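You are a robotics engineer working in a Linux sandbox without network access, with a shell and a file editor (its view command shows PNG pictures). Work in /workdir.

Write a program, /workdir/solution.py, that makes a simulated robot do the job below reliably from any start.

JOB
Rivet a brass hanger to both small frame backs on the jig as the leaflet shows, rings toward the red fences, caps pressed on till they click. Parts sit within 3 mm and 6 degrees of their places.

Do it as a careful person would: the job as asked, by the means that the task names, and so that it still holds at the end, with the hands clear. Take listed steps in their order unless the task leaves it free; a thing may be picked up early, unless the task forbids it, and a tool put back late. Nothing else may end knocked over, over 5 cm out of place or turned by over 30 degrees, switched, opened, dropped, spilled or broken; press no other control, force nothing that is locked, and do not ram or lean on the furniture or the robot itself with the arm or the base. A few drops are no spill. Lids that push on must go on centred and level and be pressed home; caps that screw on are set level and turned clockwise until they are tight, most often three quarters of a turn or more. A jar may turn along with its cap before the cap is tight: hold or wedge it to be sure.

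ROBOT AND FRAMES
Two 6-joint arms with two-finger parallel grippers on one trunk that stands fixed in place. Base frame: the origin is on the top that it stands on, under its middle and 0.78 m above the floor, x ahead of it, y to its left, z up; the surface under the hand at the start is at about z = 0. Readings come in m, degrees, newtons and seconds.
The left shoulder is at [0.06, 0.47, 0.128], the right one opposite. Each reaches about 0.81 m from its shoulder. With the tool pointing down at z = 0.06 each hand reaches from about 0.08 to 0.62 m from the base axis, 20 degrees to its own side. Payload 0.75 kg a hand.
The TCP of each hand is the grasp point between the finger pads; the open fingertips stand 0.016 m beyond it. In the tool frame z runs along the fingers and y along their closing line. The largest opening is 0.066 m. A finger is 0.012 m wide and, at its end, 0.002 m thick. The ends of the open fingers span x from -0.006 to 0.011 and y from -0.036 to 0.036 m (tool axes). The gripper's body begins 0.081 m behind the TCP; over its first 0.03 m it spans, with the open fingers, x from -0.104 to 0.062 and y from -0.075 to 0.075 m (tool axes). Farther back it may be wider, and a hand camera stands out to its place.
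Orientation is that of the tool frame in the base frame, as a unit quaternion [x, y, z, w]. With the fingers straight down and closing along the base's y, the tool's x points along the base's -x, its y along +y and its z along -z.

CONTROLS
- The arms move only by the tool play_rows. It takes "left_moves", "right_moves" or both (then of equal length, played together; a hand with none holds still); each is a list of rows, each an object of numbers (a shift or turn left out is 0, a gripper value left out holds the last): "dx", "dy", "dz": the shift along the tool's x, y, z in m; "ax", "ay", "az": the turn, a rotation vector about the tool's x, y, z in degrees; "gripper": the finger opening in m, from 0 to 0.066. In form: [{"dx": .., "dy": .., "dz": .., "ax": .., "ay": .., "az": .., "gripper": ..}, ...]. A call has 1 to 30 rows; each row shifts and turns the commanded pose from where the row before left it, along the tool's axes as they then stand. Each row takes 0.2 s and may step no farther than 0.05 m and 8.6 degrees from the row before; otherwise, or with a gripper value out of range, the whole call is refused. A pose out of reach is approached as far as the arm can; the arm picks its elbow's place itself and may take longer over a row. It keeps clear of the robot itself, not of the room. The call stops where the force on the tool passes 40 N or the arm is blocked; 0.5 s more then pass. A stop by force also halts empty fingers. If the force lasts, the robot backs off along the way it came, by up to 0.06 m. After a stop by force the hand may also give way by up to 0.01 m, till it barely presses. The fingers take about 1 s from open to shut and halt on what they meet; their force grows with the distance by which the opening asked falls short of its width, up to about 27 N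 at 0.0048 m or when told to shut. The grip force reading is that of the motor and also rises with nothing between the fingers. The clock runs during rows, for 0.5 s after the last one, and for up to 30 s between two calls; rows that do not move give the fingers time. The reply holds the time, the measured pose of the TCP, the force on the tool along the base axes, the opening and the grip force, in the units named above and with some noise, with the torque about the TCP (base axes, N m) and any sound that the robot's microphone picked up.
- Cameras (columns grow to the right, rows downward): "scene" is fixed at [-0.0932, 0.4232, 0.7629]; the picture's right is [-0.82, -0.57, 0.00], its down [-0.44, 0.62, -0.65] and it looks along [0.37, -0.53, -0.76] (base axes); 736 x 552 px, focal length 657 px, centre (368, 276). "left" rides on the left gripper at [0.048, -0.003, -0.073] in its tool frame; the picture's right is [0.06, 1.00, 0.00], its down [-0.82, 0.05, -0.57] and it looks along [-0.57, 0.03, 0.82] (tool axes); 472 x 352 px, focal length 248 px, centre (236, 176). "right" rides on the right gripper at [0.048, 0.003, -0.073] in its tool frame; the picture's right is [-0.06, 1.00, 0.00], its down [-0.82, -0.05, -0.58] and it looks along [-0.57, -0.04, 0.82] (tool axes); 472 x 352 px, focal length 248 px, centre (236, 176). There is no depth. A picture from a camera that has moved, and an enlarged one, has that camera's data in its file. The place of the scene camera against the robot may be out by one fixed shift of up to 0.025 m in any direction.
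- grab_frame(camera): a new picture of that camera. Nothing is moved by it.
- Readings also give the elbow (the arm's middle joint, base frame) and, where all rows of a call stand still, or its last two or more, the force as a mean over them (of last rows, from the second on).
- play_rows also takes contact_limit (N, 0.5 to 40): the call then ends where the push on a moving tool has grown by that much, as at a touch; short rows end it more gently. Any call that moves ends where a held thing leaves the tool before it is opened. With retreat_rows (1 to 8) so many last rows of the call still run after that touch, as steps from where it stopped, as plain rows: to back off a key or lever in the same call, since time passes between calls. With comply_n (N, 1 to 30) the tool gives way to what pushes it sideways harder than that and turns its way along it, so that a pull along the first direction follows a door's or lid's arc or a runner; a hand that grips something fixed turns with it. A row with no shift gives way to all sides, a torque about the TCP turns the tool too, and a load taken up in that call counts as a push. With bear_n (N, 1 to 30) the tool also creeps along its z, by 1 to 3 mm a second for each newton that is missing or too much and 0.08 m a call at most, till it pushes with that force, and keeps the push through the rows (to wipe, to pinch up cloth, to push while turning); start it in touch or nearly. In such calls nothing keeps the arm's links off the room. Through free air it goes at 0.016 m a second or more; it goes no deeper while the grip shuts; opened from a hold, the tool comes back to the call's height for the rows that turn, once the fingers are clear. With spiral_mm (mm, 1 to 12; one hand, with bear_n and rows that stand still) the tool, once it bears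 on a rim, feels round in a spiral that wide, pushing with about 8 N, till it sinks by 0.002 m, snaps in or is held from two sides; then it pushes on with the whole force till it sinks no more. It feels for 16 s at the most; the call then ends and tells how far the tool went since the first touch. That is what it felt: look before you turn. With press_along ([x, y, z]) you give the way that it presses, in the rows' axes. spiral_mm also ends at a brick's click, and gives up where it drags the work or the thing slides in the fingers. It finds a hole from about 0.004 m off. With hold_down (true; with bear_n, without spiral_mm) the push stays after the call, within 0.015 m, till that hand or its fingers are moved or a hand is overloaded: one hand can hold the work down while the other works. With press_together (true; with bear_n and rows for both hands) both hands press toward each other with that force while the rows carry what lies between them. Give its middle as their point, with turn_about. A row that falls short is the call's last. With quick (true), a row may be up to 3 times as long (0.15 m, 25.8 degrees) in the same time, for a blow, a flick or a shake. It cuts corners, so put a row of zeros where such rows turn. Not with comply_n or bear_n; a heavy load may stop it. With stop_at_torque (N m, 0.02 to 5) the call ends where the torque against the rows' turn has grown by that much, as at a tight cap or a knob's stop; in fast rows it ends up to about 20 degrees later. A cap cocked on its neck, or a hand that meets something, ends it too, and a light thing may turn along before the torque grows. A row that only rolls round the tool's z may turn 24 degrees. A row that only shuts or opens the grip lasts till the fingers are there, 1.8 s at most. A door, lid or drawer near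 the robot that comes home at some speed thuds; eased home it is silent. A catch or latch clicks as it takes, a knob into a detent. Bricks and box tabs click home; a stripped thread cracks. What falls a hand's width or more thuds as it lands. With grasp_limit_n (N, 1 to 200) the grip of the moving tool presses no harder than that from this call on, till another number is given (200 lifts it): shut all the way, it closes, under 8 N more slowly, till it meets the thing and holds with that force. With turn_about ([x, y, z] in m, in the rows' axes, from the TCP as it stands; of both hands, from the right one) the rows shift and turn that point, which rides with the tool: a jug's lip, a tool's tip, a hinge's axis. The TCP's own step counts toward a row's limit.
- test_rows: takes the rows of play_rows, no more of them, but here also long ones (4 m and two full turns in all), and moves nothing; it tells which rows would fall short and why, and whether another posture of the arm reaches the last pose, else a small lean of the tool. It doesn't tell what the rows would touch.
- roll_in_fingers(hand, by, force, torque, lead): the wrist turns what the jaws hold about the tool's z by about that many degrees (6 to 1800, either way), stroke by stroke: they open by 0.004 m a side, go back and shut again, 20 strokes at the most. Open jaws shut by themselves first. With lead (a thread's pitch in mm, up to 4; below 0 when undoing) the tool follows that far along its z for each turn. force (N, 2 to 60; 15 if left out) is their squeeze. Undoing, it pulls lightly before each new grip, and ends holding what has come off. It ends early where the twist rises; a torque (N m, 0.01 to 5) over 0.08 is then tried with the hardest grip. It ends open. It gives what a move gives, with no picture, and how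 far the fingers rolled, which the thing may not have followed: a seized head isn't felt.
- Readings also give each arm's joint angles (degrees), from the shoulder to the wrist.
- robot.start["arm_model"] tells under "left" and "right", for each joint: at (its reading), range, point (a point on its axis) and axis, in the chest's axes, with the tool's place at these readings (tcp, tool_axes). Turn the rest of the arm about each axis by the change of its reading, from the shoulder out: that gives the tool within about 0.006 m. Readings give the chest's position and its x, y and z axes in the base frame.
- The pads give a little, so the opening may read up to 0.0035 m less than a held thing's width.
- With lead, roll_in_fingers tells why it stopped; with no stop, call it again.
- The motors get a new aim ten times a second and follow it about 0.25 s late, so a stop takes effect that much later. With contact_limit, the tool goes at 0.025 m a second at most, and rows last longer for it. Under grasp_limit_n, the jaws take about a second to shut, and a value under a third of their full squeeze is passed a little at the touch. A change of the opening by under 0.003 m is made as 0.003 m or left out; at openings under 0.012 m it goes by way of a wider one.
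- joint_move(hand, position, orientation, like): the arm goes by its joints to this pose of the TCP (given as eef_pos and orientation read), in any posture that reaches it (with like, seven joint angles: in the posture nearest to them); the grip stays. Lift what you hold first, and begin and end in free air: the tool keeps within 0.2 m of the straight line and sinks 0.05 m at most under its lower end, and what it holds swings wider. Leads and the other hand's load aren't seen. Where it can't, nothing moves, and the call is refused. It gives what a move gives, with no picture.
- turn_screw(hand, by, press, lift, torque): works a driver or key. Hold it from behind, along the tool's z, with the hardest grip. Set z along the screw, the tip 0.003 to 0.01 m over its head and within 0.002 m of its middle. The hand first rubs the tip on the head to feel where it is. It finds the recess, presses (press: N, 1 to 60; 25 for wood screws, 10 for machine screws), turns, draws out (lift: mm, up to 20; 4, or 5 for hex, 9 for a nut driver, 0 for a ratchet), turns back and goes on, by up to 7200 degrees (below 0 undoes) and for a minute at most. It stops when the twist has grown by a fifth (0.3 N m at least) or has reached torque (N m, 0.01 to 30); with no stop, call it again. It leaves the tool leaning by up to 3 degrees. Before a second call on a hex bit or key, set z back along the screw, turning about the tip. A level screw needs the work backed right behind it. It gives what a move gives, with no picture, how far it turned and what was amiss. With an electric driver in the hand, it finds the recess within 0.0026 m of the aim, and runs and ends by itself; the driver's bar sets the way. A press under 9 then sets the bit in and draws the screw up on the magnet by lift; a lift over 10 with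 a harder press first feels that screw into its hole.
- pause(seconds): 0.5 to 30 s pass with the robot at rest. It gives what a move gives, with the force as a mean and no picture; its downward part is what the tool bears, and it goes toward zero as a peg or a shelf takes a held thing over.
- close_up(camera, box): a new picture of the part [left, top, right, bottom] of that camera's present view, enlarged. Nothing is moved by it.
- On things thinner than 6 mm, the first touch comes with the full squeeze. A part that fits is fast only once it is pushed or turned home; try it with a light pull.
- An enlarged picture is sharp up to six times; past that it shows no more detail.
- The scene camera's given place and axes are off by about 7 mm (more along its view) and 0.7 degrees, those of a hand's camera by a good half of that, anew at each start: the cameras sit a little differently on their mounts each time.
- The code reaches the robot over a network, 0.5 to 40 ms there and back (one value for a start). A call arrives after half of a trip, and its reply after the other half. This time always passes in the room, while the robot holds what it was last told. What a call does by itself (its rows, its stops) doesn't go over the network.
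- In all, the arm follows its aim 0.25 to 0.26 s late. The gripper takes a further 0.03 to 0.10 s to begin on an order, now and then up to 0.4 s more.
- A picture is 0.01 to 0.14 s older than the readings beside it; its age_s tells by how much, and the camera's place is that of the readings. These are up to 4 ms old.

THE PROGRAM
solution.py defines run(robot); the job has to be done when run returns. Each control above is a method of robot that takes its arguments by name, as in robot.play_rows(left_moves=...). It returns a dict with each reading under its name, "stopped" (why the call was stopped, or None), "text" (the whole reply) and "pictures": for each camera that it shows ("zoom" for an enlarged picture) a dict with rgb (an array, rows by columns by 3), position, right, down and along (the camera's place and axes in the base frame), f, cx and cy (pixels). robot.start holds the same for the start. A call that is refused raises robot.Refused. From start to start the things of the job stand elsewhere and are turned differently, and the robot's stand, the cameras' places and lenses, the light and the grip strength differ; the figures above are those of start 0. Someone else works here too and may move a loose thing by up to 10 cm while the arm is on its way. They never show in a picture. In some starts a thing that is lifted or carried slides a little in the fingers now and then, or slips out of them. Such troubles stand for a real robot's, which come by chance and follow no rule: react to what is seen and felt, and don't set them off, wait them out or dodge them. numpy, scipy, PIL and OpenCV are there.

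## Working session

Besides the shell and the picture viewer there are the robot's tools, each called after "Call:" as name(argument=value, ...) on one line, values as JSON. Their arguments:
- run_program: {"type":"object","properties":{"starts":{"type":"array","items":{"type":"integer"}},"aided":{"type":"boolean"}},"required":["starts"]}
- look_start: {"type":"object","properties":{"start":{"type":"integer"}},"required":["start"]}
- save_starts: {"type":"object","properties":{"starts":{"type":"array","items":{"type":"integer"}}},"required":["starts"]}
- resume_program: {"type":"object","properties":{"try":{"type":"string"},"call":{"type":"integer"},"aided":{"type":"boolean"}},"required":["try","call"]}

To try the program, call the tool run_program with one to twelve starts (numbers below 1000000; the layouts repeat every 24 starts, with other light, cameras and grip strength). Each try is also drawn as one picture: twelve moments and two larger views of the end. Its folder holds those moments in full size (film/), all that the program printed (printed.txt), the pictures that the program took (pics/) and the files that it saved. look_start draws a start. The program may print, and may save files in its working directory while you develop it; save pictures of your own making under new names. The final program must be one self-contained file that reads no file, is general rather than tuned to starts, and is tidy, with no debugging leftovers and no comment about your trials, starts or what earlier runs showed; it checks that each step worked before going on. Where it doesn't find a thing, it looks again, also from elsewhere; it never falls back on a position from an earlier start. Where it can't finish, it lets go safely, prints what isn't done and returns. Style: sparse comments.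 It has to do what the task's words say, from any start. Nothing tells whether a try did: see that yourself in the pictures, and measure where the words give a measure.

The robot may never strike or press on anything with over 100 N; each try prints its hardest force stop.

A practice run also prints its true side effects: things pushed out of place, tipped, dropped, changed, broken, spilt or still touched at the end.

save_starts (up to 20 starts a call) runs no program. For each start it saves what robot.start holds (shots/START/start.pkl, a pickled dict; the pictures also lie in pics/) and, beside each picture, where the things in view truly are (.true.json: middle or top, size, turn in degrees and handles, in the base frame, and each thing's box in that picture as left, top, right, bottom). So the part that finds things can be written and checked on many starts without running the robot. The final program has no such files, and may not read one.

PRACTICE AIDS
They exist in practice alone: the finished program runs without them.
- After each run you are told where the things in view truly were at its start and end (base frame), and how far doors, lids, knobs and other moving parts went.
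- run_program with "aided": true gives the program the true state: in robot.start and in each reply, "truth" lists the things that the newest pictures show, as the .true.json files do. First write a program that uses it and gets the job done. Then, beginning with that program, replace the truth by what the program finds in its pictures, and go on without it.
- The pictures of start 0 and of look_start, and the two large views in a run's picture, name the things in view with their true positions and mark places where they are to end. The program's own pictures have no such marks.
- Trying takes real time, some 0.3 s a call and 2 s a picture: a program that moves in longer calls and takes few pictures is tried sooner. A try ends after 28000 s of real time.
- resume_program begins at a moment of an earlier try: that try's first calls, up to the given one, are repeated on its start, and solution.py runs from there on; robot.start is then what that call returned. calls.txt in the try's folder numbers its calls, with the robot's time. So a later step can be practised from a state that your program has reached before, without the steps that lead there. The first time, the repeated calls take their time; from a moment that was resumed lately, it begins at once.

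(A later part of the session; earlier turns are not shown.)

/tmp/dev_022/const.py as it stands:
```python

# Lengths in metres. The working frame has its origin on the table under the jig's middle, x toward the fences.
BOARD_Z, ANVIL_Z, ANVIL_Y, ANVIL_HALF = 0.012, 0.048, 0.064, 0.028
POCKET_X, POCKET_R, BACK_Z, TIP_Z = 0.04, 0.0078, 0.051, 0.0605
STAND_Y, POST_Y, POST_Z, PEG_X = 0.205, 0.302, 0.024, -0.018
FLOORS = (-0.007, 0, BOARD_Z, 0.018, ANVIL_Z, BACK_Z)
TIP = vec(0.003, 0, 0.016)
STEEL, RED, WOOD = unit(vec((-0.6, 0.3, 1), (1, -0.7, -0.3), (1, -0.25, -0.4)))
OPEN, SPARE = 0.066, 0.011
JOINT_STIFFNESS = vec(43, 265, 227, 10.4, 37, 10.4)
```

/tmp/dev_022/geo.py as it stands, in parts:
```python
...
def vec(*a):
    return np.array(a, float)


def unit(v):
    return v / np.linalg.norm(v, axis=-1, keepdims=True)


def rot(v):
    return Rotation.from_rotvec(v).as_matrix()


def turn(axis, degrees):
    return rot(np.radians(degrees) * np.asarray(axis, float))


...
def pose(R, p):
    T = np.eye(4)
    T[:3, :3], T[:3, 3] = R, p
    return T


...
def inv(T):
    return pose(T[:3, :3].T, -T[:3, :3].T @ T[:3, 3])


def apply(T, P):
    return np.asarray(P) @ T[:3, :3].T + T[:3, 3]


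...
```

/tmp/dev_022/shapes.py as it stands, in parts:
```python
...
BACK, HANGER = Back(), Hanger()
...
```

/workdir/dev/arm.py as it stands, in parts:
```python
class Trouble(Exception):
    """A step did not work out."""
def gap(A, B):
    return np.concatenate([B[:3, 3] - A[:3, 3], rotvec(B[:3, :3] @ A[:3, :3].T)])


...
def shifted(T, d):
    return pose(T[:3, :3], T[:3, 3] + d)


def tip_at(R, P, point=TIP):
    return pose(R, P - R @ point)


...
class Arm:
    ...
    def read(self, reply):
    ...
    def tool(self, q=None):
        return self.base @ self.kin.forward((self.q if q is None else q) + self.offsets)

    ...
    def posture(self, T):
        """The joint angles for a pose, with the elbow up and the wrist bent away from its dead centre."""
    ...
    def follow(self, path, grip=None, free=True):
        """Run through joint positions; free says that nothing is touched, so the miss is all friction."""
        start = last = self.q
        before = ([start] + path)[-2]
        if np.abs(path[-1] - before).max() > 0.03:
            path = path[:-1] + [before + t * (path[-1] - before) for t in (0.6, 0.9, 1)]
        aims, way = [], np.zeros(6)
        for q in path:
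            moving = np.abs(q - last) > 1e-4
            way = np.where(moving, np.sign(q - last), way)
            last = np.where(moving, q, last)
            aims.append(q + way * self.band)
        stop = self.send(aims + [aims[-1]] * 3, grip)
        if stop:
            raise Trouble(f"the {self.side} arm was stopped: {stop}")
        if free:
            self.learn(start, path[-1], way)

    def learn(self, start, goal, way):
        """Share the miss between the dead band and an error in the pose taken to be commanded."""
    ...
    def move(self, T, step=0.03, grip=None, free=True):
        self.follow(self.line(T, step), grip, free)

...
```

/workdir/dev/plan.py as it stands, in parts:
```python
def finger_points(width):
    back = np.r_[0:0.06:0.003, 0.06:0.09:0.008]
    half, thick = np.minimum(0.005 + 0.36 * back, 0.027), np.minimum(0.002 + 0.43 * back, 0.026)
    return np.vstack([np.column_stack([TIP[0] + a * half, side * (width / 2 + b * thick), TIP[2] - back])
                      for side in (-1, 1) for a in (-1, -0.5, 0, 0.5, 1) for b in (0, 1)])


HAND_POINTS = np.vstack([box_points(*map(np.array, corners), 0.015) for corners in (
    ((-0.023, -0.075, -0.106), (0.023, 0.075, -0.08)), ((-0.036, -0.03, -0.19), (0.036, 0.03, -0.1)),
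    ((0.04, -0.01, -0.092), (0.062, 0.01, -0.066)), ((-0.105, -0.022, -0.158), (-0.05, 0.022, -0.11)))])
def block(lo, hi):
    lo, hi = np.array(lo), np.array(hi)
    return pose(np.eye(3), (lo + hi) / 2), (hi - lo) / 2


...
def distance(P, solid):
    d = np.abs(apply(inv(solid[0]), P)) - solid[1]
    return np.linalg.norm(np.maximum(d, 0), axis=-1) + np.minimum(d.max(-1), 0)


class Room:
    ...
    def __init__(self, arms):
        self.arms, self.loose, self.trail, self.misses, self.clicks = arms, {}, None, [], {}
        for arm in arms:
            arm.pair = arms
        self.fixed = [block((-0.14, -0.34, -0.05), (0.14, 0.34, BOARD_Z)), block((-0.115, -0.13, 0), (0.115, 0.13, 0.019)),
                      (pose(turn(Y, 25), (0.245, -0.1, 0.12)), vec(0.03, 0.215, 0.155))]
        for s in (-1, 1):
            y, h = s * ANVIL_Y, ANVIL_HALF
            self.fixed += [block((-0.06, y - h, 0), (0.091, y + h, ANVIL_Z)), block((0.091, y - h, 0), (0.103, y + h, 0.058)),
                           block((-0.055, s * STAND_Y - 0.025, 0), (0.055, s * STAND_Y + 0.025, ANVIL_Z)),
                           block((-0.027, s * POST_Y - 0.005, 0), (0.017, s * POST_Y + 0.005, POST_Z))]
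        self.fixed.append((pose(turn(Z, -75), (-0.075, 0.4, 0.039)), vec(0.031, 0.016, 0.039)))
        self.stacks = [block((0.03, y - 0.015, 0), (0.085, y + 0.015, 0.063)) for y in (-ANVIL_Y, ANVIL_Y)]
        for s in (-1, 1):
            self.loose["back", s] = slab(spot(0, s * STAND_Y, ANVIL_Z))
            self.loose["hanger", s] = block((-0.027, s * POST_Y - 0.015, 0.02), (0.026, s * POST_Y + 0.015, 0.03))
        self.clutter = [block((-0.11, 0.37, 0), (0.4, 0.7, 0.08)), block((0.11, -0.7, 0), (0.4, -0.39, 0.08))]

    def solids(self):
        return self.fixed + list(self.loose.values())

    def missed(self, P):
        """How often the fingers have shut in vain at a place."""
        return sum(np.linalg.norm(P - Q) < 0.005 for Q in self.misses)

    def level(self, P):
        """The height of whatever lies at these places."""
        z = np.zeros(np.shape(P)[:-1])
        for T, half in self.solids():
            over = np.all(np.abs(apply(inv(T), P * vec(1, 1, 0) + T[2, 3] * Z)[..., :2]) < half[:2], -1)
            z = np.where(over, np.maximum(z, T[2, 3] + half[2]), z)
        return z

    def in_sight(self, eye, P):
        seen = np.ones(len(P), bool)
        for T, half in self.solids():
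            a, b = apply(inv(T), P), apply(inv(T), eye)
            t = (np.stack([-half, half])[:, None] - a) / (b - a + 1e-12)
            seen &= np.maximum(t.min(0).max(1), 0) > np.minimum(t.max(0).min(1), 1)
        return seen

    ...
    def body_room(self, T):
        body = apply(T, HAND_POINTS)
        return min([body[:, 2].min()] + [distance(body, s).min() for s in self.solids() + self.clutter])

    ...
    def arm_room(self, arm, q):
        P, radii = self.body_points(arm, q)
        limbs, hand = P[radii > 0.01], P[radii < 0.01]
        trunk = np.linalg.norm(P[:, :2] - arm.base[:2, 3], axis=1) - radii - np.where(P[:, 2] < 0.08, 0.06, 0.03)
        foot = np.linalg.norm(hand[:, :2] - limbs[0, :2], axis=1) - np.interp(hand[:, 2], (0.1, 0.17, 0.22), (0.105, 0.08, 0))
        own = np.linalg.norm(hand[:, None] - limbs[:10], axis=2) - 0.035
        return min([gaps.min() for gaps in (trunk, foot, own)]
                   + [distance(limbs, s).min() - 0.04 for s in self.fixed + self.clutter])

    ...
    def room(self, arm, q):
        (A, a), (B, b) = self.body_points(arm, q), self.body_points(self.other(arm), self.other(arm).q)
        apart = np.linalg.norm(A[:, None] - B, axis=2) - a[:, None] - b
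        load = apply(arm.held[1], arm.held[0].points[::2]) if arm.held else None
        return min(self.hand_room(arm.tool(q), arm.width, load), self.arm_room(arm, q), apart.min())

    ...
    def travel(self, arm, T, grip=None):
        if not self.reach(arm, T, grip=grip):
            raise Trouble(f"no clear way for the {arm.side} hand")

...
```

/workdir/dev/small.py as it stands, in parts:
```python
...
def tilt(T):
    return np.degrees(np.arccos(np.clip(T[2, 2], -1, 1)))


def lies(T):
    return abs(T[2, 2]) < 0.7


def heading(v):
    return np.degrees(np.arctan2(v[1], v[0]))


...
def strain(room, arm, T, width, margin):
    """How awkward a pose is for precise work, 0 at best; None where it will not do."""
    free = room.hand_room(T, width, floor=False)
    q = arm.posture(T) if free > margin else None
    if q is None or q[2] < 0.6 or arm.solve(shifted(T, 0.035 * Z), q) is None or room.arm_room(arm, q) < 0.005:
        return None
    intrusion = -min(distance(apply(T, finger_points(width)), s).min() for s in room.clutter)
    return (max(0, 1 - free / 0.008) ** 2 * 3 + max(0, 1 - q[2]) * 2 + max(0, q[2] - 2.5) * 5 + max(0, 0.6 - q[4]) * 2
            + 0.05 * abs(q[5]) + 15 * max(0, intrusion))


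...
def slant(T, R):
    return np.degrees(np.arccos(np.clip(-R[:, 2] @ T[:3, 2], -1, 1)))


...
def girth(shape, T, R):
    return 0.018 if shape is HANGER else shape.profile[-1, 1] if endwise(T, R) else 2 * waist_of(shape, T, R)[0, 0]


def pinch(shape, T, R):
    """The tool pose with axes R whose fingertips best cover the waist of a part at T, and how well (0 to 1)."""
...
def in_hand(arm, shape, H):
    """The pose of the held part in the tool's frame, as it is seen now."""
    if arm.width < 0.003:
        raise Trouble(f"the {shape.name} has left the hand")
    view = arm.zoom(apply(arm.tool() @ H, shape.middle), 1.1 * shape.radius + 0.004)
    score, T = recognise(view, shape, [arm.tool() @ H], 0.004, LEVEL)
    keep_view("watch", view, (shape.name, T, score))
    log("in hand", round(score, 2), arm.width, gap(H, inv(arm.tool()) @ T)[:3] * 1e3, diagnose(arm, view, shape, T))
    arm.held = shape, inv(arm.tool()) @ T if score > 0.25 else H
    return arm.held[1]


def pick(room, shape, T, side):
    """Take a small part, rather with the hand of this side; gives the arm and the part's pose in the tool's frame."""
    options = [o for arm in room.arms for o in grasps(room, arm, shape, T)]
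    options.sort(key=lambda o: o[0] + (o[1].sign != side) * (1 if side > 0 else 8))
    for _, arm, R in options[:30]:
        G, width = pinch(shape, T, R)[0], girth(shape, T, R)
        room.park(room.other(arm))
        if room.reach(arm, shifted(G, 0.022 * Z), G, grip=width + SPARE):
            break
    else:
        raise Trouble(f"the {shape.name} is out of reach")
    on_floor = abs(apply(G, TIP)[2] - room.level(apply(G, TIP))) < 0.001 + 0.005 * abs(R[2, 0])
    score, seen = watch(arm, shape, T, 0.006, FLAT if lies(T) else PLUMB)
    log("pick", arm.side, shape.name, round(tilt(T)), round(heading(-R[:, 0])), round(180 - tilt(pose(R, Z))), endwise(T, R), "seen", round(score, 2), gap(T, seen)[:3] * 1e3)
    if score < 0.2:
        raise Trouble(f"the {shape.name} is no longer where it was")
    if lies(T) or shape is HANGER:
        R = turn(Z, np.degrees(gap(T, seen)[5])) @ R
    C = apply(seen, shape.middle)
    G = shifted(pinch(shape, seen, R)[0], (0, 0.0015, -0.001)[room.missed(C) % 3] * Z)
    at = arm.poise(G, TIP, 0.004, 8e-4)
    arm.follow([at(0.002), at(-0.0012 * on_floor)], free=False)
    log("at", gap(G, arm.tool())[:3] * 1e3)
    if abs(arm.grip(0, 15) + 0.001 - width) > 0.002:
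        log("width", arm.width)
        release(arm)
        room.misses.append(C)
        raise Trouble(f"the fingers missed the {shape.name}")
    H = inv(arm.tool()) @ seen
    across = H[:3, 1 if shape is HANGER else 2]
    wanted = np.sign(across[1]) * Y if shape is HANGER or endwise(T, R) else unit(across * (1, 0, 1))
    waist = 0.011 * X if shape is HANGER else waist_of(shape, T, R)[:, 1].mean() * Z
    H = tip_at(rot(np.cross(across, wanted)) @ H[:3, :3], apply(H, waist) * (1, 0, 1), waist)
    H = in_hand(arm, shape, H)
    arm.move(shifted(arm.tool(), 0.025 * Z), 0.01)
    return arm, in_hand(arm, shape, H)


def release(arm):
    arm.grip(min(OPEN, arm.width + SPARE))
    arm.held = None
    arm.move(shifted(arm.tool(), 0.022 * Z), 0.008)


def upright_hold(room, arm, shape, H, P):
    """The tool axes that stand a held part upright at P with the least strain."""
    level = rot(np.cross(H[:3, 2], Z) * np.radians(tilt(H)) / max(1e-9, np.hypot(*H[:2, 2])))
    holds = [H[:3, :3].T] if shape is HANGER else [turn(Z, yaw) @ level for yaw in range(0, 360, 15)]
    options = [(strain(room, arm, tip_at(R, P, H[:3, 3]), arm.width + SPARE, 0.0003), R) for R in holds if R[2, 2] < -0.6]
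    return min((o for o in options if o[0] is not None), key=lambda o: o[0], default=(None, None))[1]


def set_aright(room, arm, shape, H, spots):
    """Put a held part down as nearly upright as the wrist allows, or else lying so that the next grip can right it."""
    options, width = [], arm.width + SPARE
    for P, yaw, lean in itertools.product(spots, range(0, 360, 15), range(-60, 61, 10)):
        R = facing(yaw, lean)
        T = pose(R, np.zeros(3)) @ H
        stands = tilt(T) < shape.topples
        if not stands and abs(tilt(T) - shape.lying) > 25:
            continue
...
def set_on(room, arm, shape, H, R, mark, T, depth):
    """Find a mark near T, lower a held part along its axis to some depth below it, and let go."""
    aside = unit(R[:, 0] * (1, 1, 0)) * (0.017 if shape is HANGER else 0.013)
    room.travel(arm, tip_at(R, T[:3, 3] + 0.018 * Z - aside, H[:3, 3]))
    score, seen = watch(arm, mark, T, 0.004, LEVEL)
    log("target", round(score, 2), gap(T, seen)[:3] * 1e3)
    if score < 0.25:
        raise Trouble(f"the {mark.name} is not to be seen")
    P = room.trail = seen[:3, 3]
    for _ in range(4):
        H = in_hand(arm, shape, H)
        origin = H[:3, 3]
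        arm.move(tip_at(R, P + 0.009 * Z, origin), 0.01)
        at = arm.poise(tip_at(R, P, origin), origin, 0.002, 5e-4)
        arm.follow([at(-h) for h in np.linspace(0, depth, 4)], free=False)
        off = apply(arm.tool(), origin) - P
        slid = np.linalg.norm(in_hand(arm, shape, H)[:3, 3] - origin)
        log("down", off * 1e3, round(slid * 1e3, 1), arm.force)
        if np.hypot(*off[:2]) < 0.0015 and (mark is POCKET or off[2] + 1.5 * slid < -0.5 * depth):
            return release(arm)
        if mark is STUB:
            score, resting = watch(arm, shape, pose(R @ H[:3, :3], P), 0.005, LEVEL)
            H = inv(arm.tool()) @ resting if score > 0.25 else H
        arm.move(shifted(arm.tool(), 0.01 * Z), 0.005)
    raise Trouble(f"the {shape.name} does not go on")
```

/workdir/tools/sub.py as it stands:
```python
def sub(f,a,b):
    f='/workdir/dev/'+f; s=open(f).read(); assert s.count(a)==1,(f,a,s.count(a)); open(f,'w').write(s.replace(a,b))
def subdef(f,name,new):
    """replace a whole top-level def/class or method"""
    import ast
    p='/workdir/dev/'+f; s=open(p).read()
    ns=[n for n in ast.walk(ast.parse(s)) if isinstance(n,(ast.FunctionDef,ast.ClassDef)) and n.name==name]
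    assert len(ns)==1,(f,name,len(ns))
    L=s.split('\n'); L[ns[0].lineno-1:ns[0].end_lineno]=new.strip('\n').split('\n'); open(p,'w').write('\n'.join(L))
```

View /tmp/a.png

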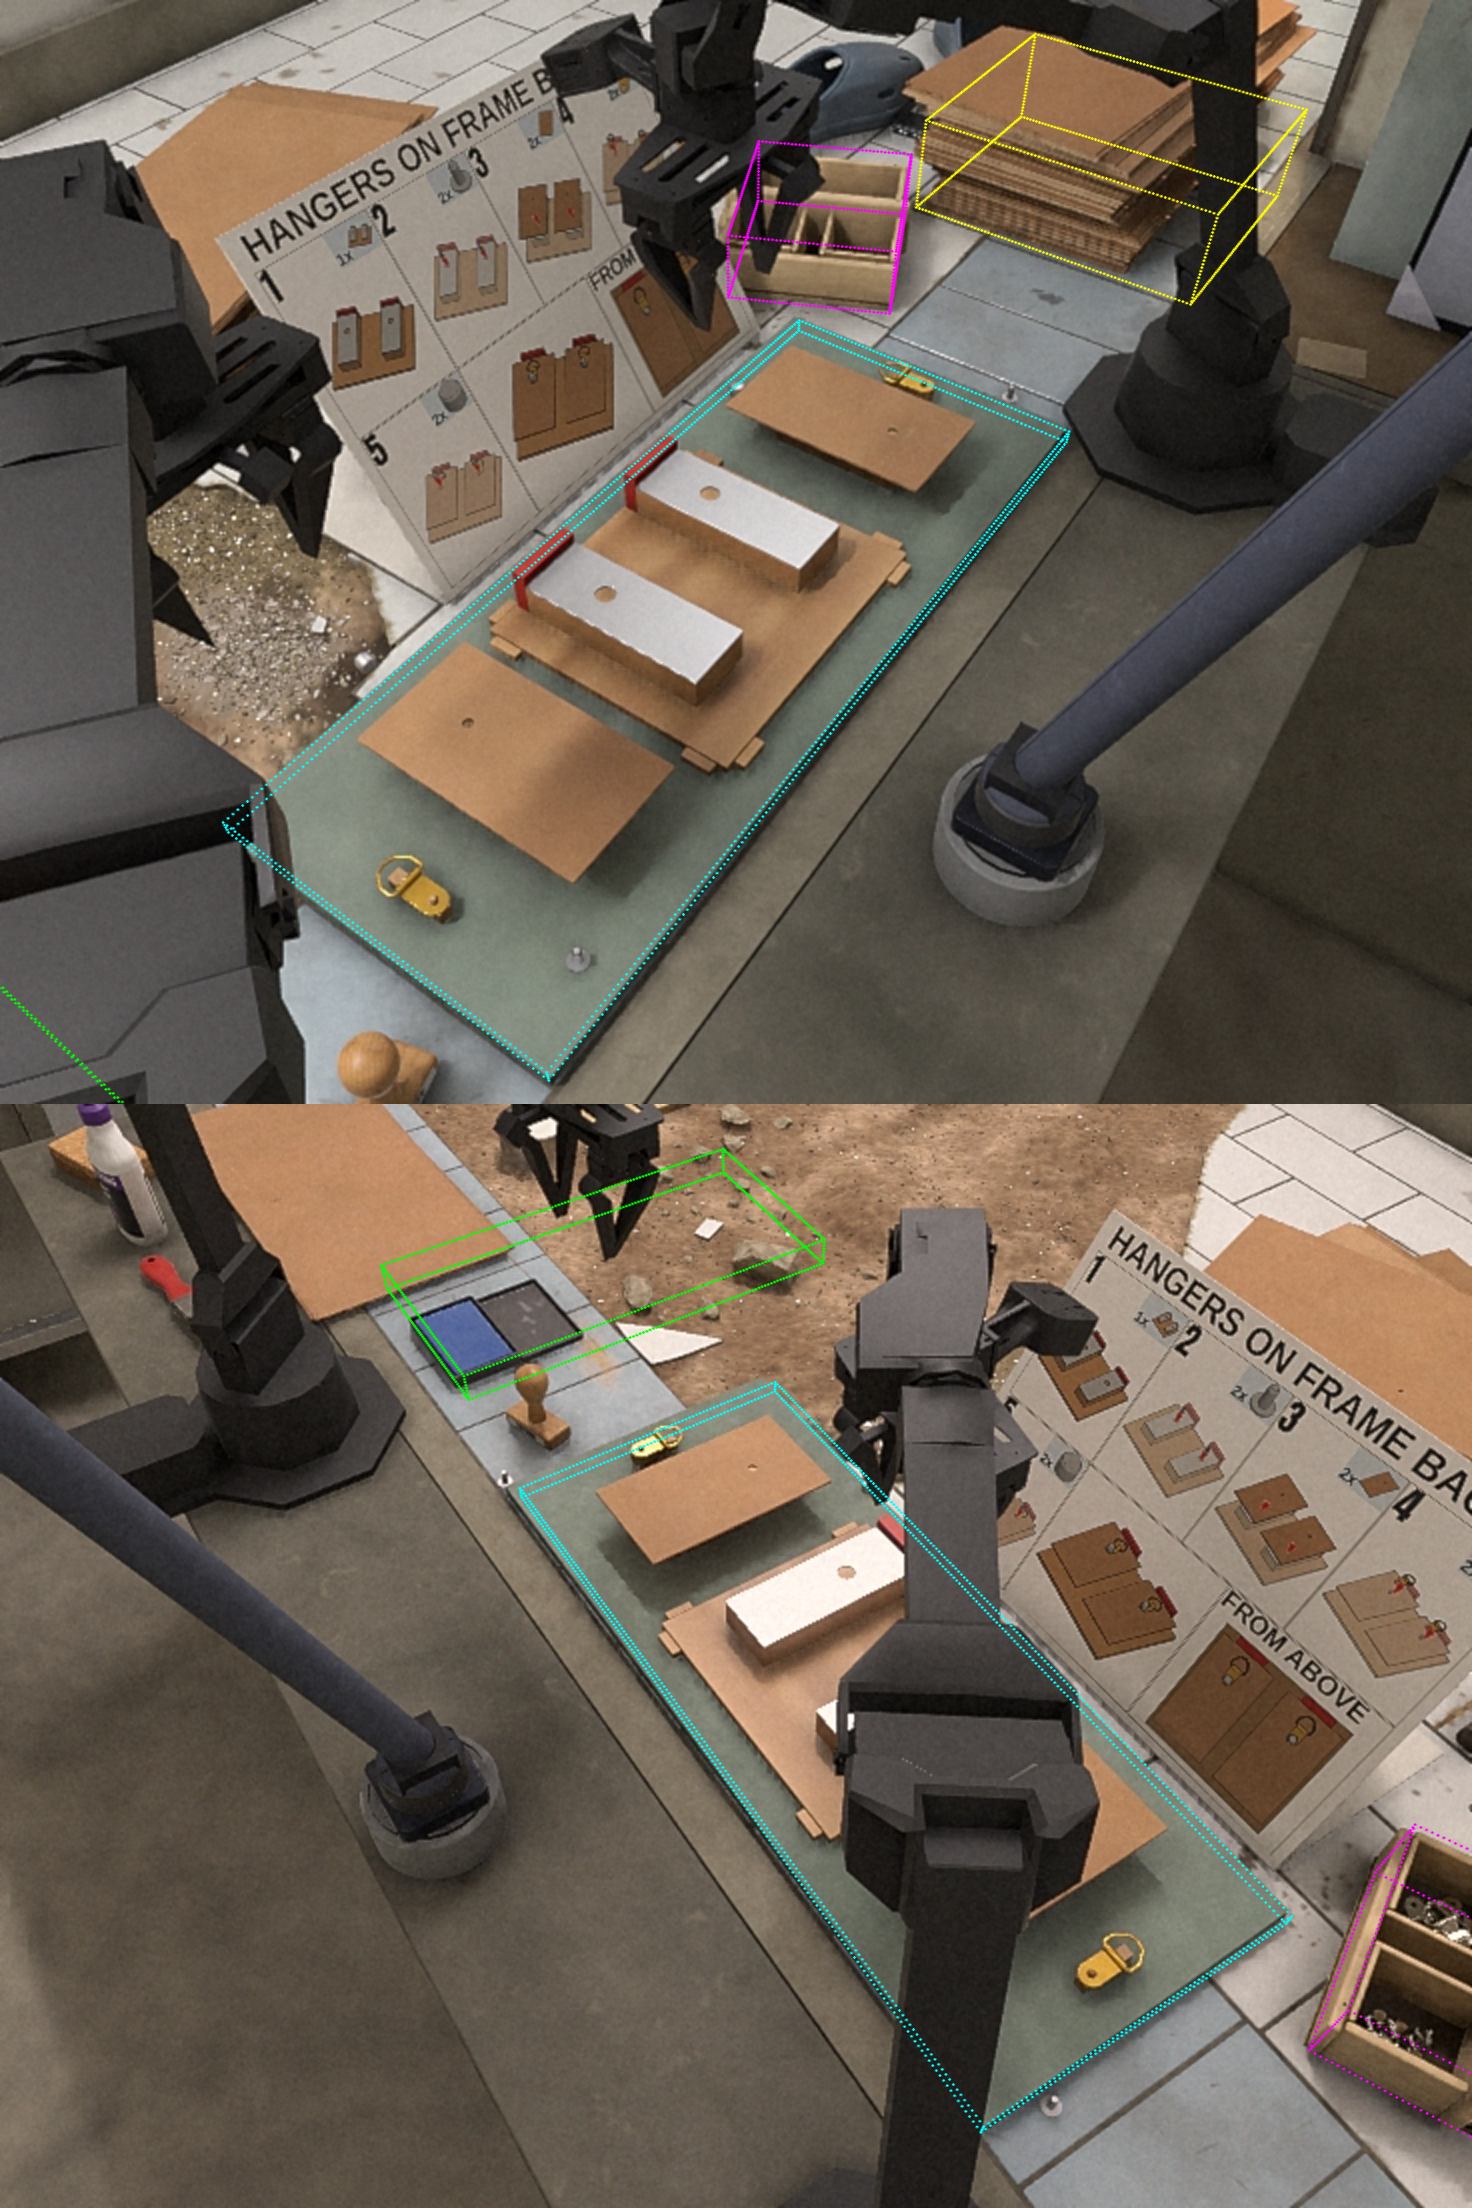

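```bash
cd /workdir; cat tools/sub.py; cp -r dev /workdir/tools/dev_023; python3 - <<'E'
exec(open('/workdir/tools/sub.py').read())
# ---- room
sub('dev/const.py','''FLOORS = (-0.007, 0, BOARD_Z, 0.018, ANVIL_Z, BACK_Z)''','''FLOORS = (-0.007, 0, BOARD_Z, 0.018, ANVIL_Z, BACK_Z)''')
s=open('dev/plan.py').read()
a=s.index('        self.fixed = [block((-0.14'); b=s.index('        for s in (-1, 1):\n            y, h')
s=s[:a]+'''        self.fixed = [
            block((-0.5, -0.8, -0.05), (0.062, 0.8, 0)), block((0, -0.8, -0.05), (0.16, 0.209, 0)),  # paving
            block((0, -0.8, -0.05), (0.5, 0.15, 0)),
            block((-0.14, -0.34, -0.05), (0.14, 0.34, BOARD_Z)), block((-0.115, -0.13, 0), (0.115, 0.13, 0.019)),  # board, jig
            (pose(turn(Y, 25), (0.245, -0.1, 0.12)), vec(0.03, 0.215, 0.155)),  # leaflet
            (pose(turn(Z, -75), (-0.075, 0.4, 0.039)), vec(0.031, 0.016, 0.039)),  # stamp
            (pose(turn(Z, 26), (0.2, -0.46, 0.038)), vec(0.09, 0.095, 0.038)),  # caddy
            block((-0.1, -0.9, 0), (0.18, -0.6, 0.16)), block((-0.125, 0.49, 0), (0.35, 0.7, 0.035))]  # boards, ink pad, rubble
'''+s[b:]
open('dev/plan.py','w').write(s)
sub('dev/plan.py','''        self.fixed.append((pose(turn(Z, -75), (-0.075, 0.4, 0.039)), vec(0.031, 0.016, 0.039)))
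''','')
sub('dev/plan.py','''        self.clutter = [block((-0.11, 0.37, 0), (0.4, 0.7, 0.08)), block((0.11, -0.7, 0), (0.4, -0.39, 0.08))]
''','')
sub('dev/plan.py','''    def missed(self, P):
        """How often the fingers have shut in vain at a place."""
        return sum(np.linalg.norm(P - Q) < 0.005 for Q in self.misses)
''','''    def missed(self, P):
        """The closing lines along which the fingers have tried in vain at a place."""
        return [line for Q, line in self.misses if np.linalg.norm(P - Q) < 0.005]
''')
sub('dev/plan.py','z = np.zeros(np.shape(P)[:-1])','z = np.full(np.shape(P)[:-1], FLOORS[0])')
sub('dev/plan.py','''        body = apply(T, HAND_POINTS)
        return min([body[:, 2].min()] + [distance(body, s).min() for s in self.solids() + self.clutter])''','''        body = apply(T, HAND_POINTS)
        return min([body[:, 2].min()] + [distance(body, s).min() for s in self.solids()])''')
sub('dev/plan.py','''        return min([gaps.min() for gaps in (trunk, foot, own)]
                   + [distance(limbs, s).min() - 0.04 for s in self.fixed + self.clutter])''','''        return min([gaps.min() for gaps in (trunk, foot, own)] + [distance(limbs, s).min() - 0.04 for s in self.fixed])''')
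sub('dev/small.py','''    intrusion = -min(distance(apply(T, finger_points(width)), s).min() for s in room.clutter)
    return (max(0, 1 - free / 0.008) ** 2 * 3 + max(0, 1 - q[2]) * 2 + max(0, q[2] - 2.5) * 5 + max(0, 0.6 - q[4]) * 2
            + 0.05 * abs(q[5]) + 15 * max(0, intrusion))''','''    return (max(0, 1 - free / 0.008) ** 2 * 3 + max(0, 1 - q[2]) * 2 + max(0, q[2] - 2.5) * 5 + max(0, 0.6 - q[4]) * 2
            + 0.05 * abs(q[5]))''')
# ---- blocked moves
sub('dev/arm.py','''        if free:
            self.learn(start, path[-1], way)
''','''        if free and self.force[2] > 15:
            self.doubt[:, 0, 0] += np.radians(1) ** 2
            raise Trouble(f"the {self.side} hand has come down on something")
        if free:
            self.learn(start, path[-1], way)
''')
# ---- grasps
subdef('dev/small.py','grasps','''def upright_hold(room, arm, shape, H, P, width):
    """The least strain with which a held part can be stood upright at P, and the tool's axes for it."""
    level = rot(np.cross(H[:3, 2], Z) * np.radians(tilt(H)) / max(1e-9, np.hypot(*H[:2, 2])))
    holds = [H[:3, :3].T] if shape is HANGER else [turn(Z, yaw) @ level for yaw in range(0, 360, 15)]
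    options = [(strain(room, arm, tip_at(R, P, H[:3, 3]), width + SPARE, 0.0003), R) for R in holds
               if R[2, 2] < -0.6 and arm.posture(beside(shape, H, R, P)) is not None]
    return min((o for o in options if o[0] is not None), key=lambda o: o[0], default=(4, None))


def beside(shape, H, R, P):
    """The tool pose from which the camera sees P past the held part."""
    return tip_at(R, P + 0.018 * Z - unit(R[:, 0] * (1, 1, 0)) * (0.017 if shape is HANGER else 0.013), H[:3, 3])


def grasps(room, arm, shape, T, P):
    """Ways to take a part that is bound for P, with their cost; if it isn't upright, so that the wrist can right it."""
    if shape is HANGER:
        ways = itertools.product([heading(T[:3, 0])], range(-20, 21, 10))
    elif lies(T):
        ways = itertools.product(heading(T[:3, 2]) + vec(0, 180, -15, 15, 165, 195, 90, -90), range(-45, 46, 5))
    else:
        ways = itertools.product(range(0, 360, 15), (-45, -35, -25, -12, 0, 12, 25, 35, 45))
    C, onward = apply(T, shape.middle), {}
    for R in itertools.starmap(facing, ways):
        (G, cover), width = pinch(shape, T, R), girth(shape, T, R)
        eye = (shifted(G, 0.01 * Z) @ arm.mount)[:3, 3]
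        cost = strain(room, arm, G, width + SPARE, 0.0015) if cover > 0.15 and room.in_sight(eye, C[None])[0] else None
        if cost is not None:
            H = inv(G) @ T
            lean = tuple(np.round(H[:3, 2], 1))
            if lean not in onward:
                onward[lean] = upright_hold(room, arm, shape, H, P, width)[0]
            cost += onward[lean] + 3 * sum(abs(line @ R[:, 1]) > 0.85 for line in room.missed(C))
            yield cost + slant(T, R) / 30 + max(0, 0.5 - cover) * 4 + 8 * abs(R[:, 1] @ T[:3, 2]), arm, R
''')
s=open('dev/small.py').read()
a=s.index('def upright_hold(room, arm, shape, H, P):'); b=s.index('def set_aright')
open('dev/small.py','w').write(s[:a]+s[b:])
sub('dev/small.py','''    aside = unit(R[:, 0] * (1, 1, 0)) * (0.017 if shape is HANGER else 0.013)
    room.travel(arm, tip_at(R, T[:3, 3] + 0.018 * Z - aside, H[:3, 3]))
''','''    room.travel(arm, beside(shape, H, R, T[:3, 3]))
''')
sub('dev/small.py','''def pick(room, shape, T, side):
    """Take a small part, rather with the hand of this side; gives the arm and the part's pose in the tool's frame."""
    options = [o for arm in room.arms for o in grasps(room, arm, shape, T)]
    options.sort(key=lambda o: o[0] + (o[1].sign != side) * (1 if side > 0 else 8))
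''','''def pick(room, shape, T, P):
    """Take a small part, rather with the hand on the side of its goal P; gives the arm and the part's pose in it."""
    options = [o for arm in room.arms for o in grasps(room, arm, shape, T, P)]
    options.sort(key=lambda o: o[0] + (o[1].sign * P[1] < 0) * (1 if P[1] > 0 else 5))
    C = room.trail = apply(T, shape.middle)
    sink = (0, -0.0015, 0.001)[len(room.missed(C)) % 3]
''')
sub('dev/small.py','''    else:
        raise Trouble(f"the {shape.name} is out of reach")
''','''    else:
        room.misses.append((C, np.zeros(3)))
        raise Trouble(f"the {shape.name} is out of reach")
    room.misses.append((C, R[:, 1]))
''')
sub('dev/small.py','''    C = apply(seen, shape.middle)
    G = shifted(pinch(shape, seen, R)[0], (0, 0.0015, -0.001)[room.missed(C) % 3] * Z)
''','''    G = shifted(pinch(shape, seen, R)[0], -sink * Z)
''')
sub('dev/small.py','''        release(arm)
        room.misses.append(C)
        raise Trouble(f"the fingers missed the {shape.name}")
''','''        release(arm)
        raise Trouble(f"the fingers missed the {shape.name}")
''')
sub('dev/small.py','''    arm.move(shifted(arm.tool(), 0.025 * Z), 0.01)
    return arm, in_hand(arm, shape, H)''','''    arm.move(shifted(arm.tool(), 0.025 * Z), 0.01)
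    room.misses.pop()
    return arm, in_hand(arm, shape, H)''')
sub('dev/small.py','''    arm.held = shape, inv(arm.tool()) @ T if score > 0.25 else H
    return arm.held[1]''','''    seen = inv(arm.tool()) @ T
    arm.held = shape, seen if score > 0.25 and abs(gap(H, seen)[1]) < 0.002 else H
    return arm.held[1]''')
E
grep -n "room.misses\|missed(\|clutter\|upright_hold\|pick(" dev/*.py | grep -v "^dev/x"
```

```text
def sub(f,a,b):
    f='/workdir/dev/'+f; s=open(f).read(); assert s.count(a)==1,(f,a,s.count(a)); open(f,'w').write(s.replace(a,b))
def subdef(f,name,new):
    """replace a whole top-level def/class or method"""
    import ast
    p='/workdir/dev/'+f; s=open(p).read()
    ns=[n for n in ast.walk(ast.parse(s)) if isinstance(n,(ast.FunctionDef,ast.ClassDef)) and n.name==name]
    assert len(ns)==1,(f,name,len(ns))
    L=s.split('\n'); L[ns[0].lineno-1:ns[0].end_lineno]=new.strip('\n').split('\n'); open(p,'w').write('\n'.join(L))
dev/job.py:17:    skip += [(P, 0.01) for P in room.misses if room.missed(P) > 2]
dev/job.py:31:        arm, H = pick(room, shape, T, side)
dev/job.py:32:        R = upright_hold(room, arm, shape, H, P)
dev/job.py:93:    arm, H = pick(room, HANGER, T, side)
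dev/job.py:94:    R = upright_hold(room, arm, HANGER, H, tip[:3, 3])
dev/plan.py:48:        self.clutter = [block((-0.11, 0.37, 0), (0.4, 0.7, 0.08)), block((0.11, -0.7, 0), (0.4, -0.39, 0.08))]
dev/plan.py:53:    def missed(self, P):
dev/plan.py:80:        return min([body[:, 2].min()] + [distance(body, s).min() for s in self.solids() + self.clutter])
dev/plan.py:102:                   + [distance(limbs, s).min() - 0.04 for s in self.fixed + self.clutter])
dev/small.py:45:    intrusion = -min(distance(apply(T, finger_points(width)), s).min() for s in room.clutter)
dev/small.py:118:def pick(room, shape, T, side):
dev/small.py:137:    G = shifted(pinch(shape, seen, R)[0], (0, 0.0015, -0.001)[room.missed(C) % 3] * Z)
dev/small.py:144:        room.misses.append(C)
dev/small.py:162:def upright_hold(room, arm, shape, H, P):Traceback (most recent call last):
  File "<stdin>", line 3, in <module>
  File "<string>", line 2, in sub
FileNotFoundError: [Errno 2] No such file or directory: '/workdir/dev/dev/const.py'
```

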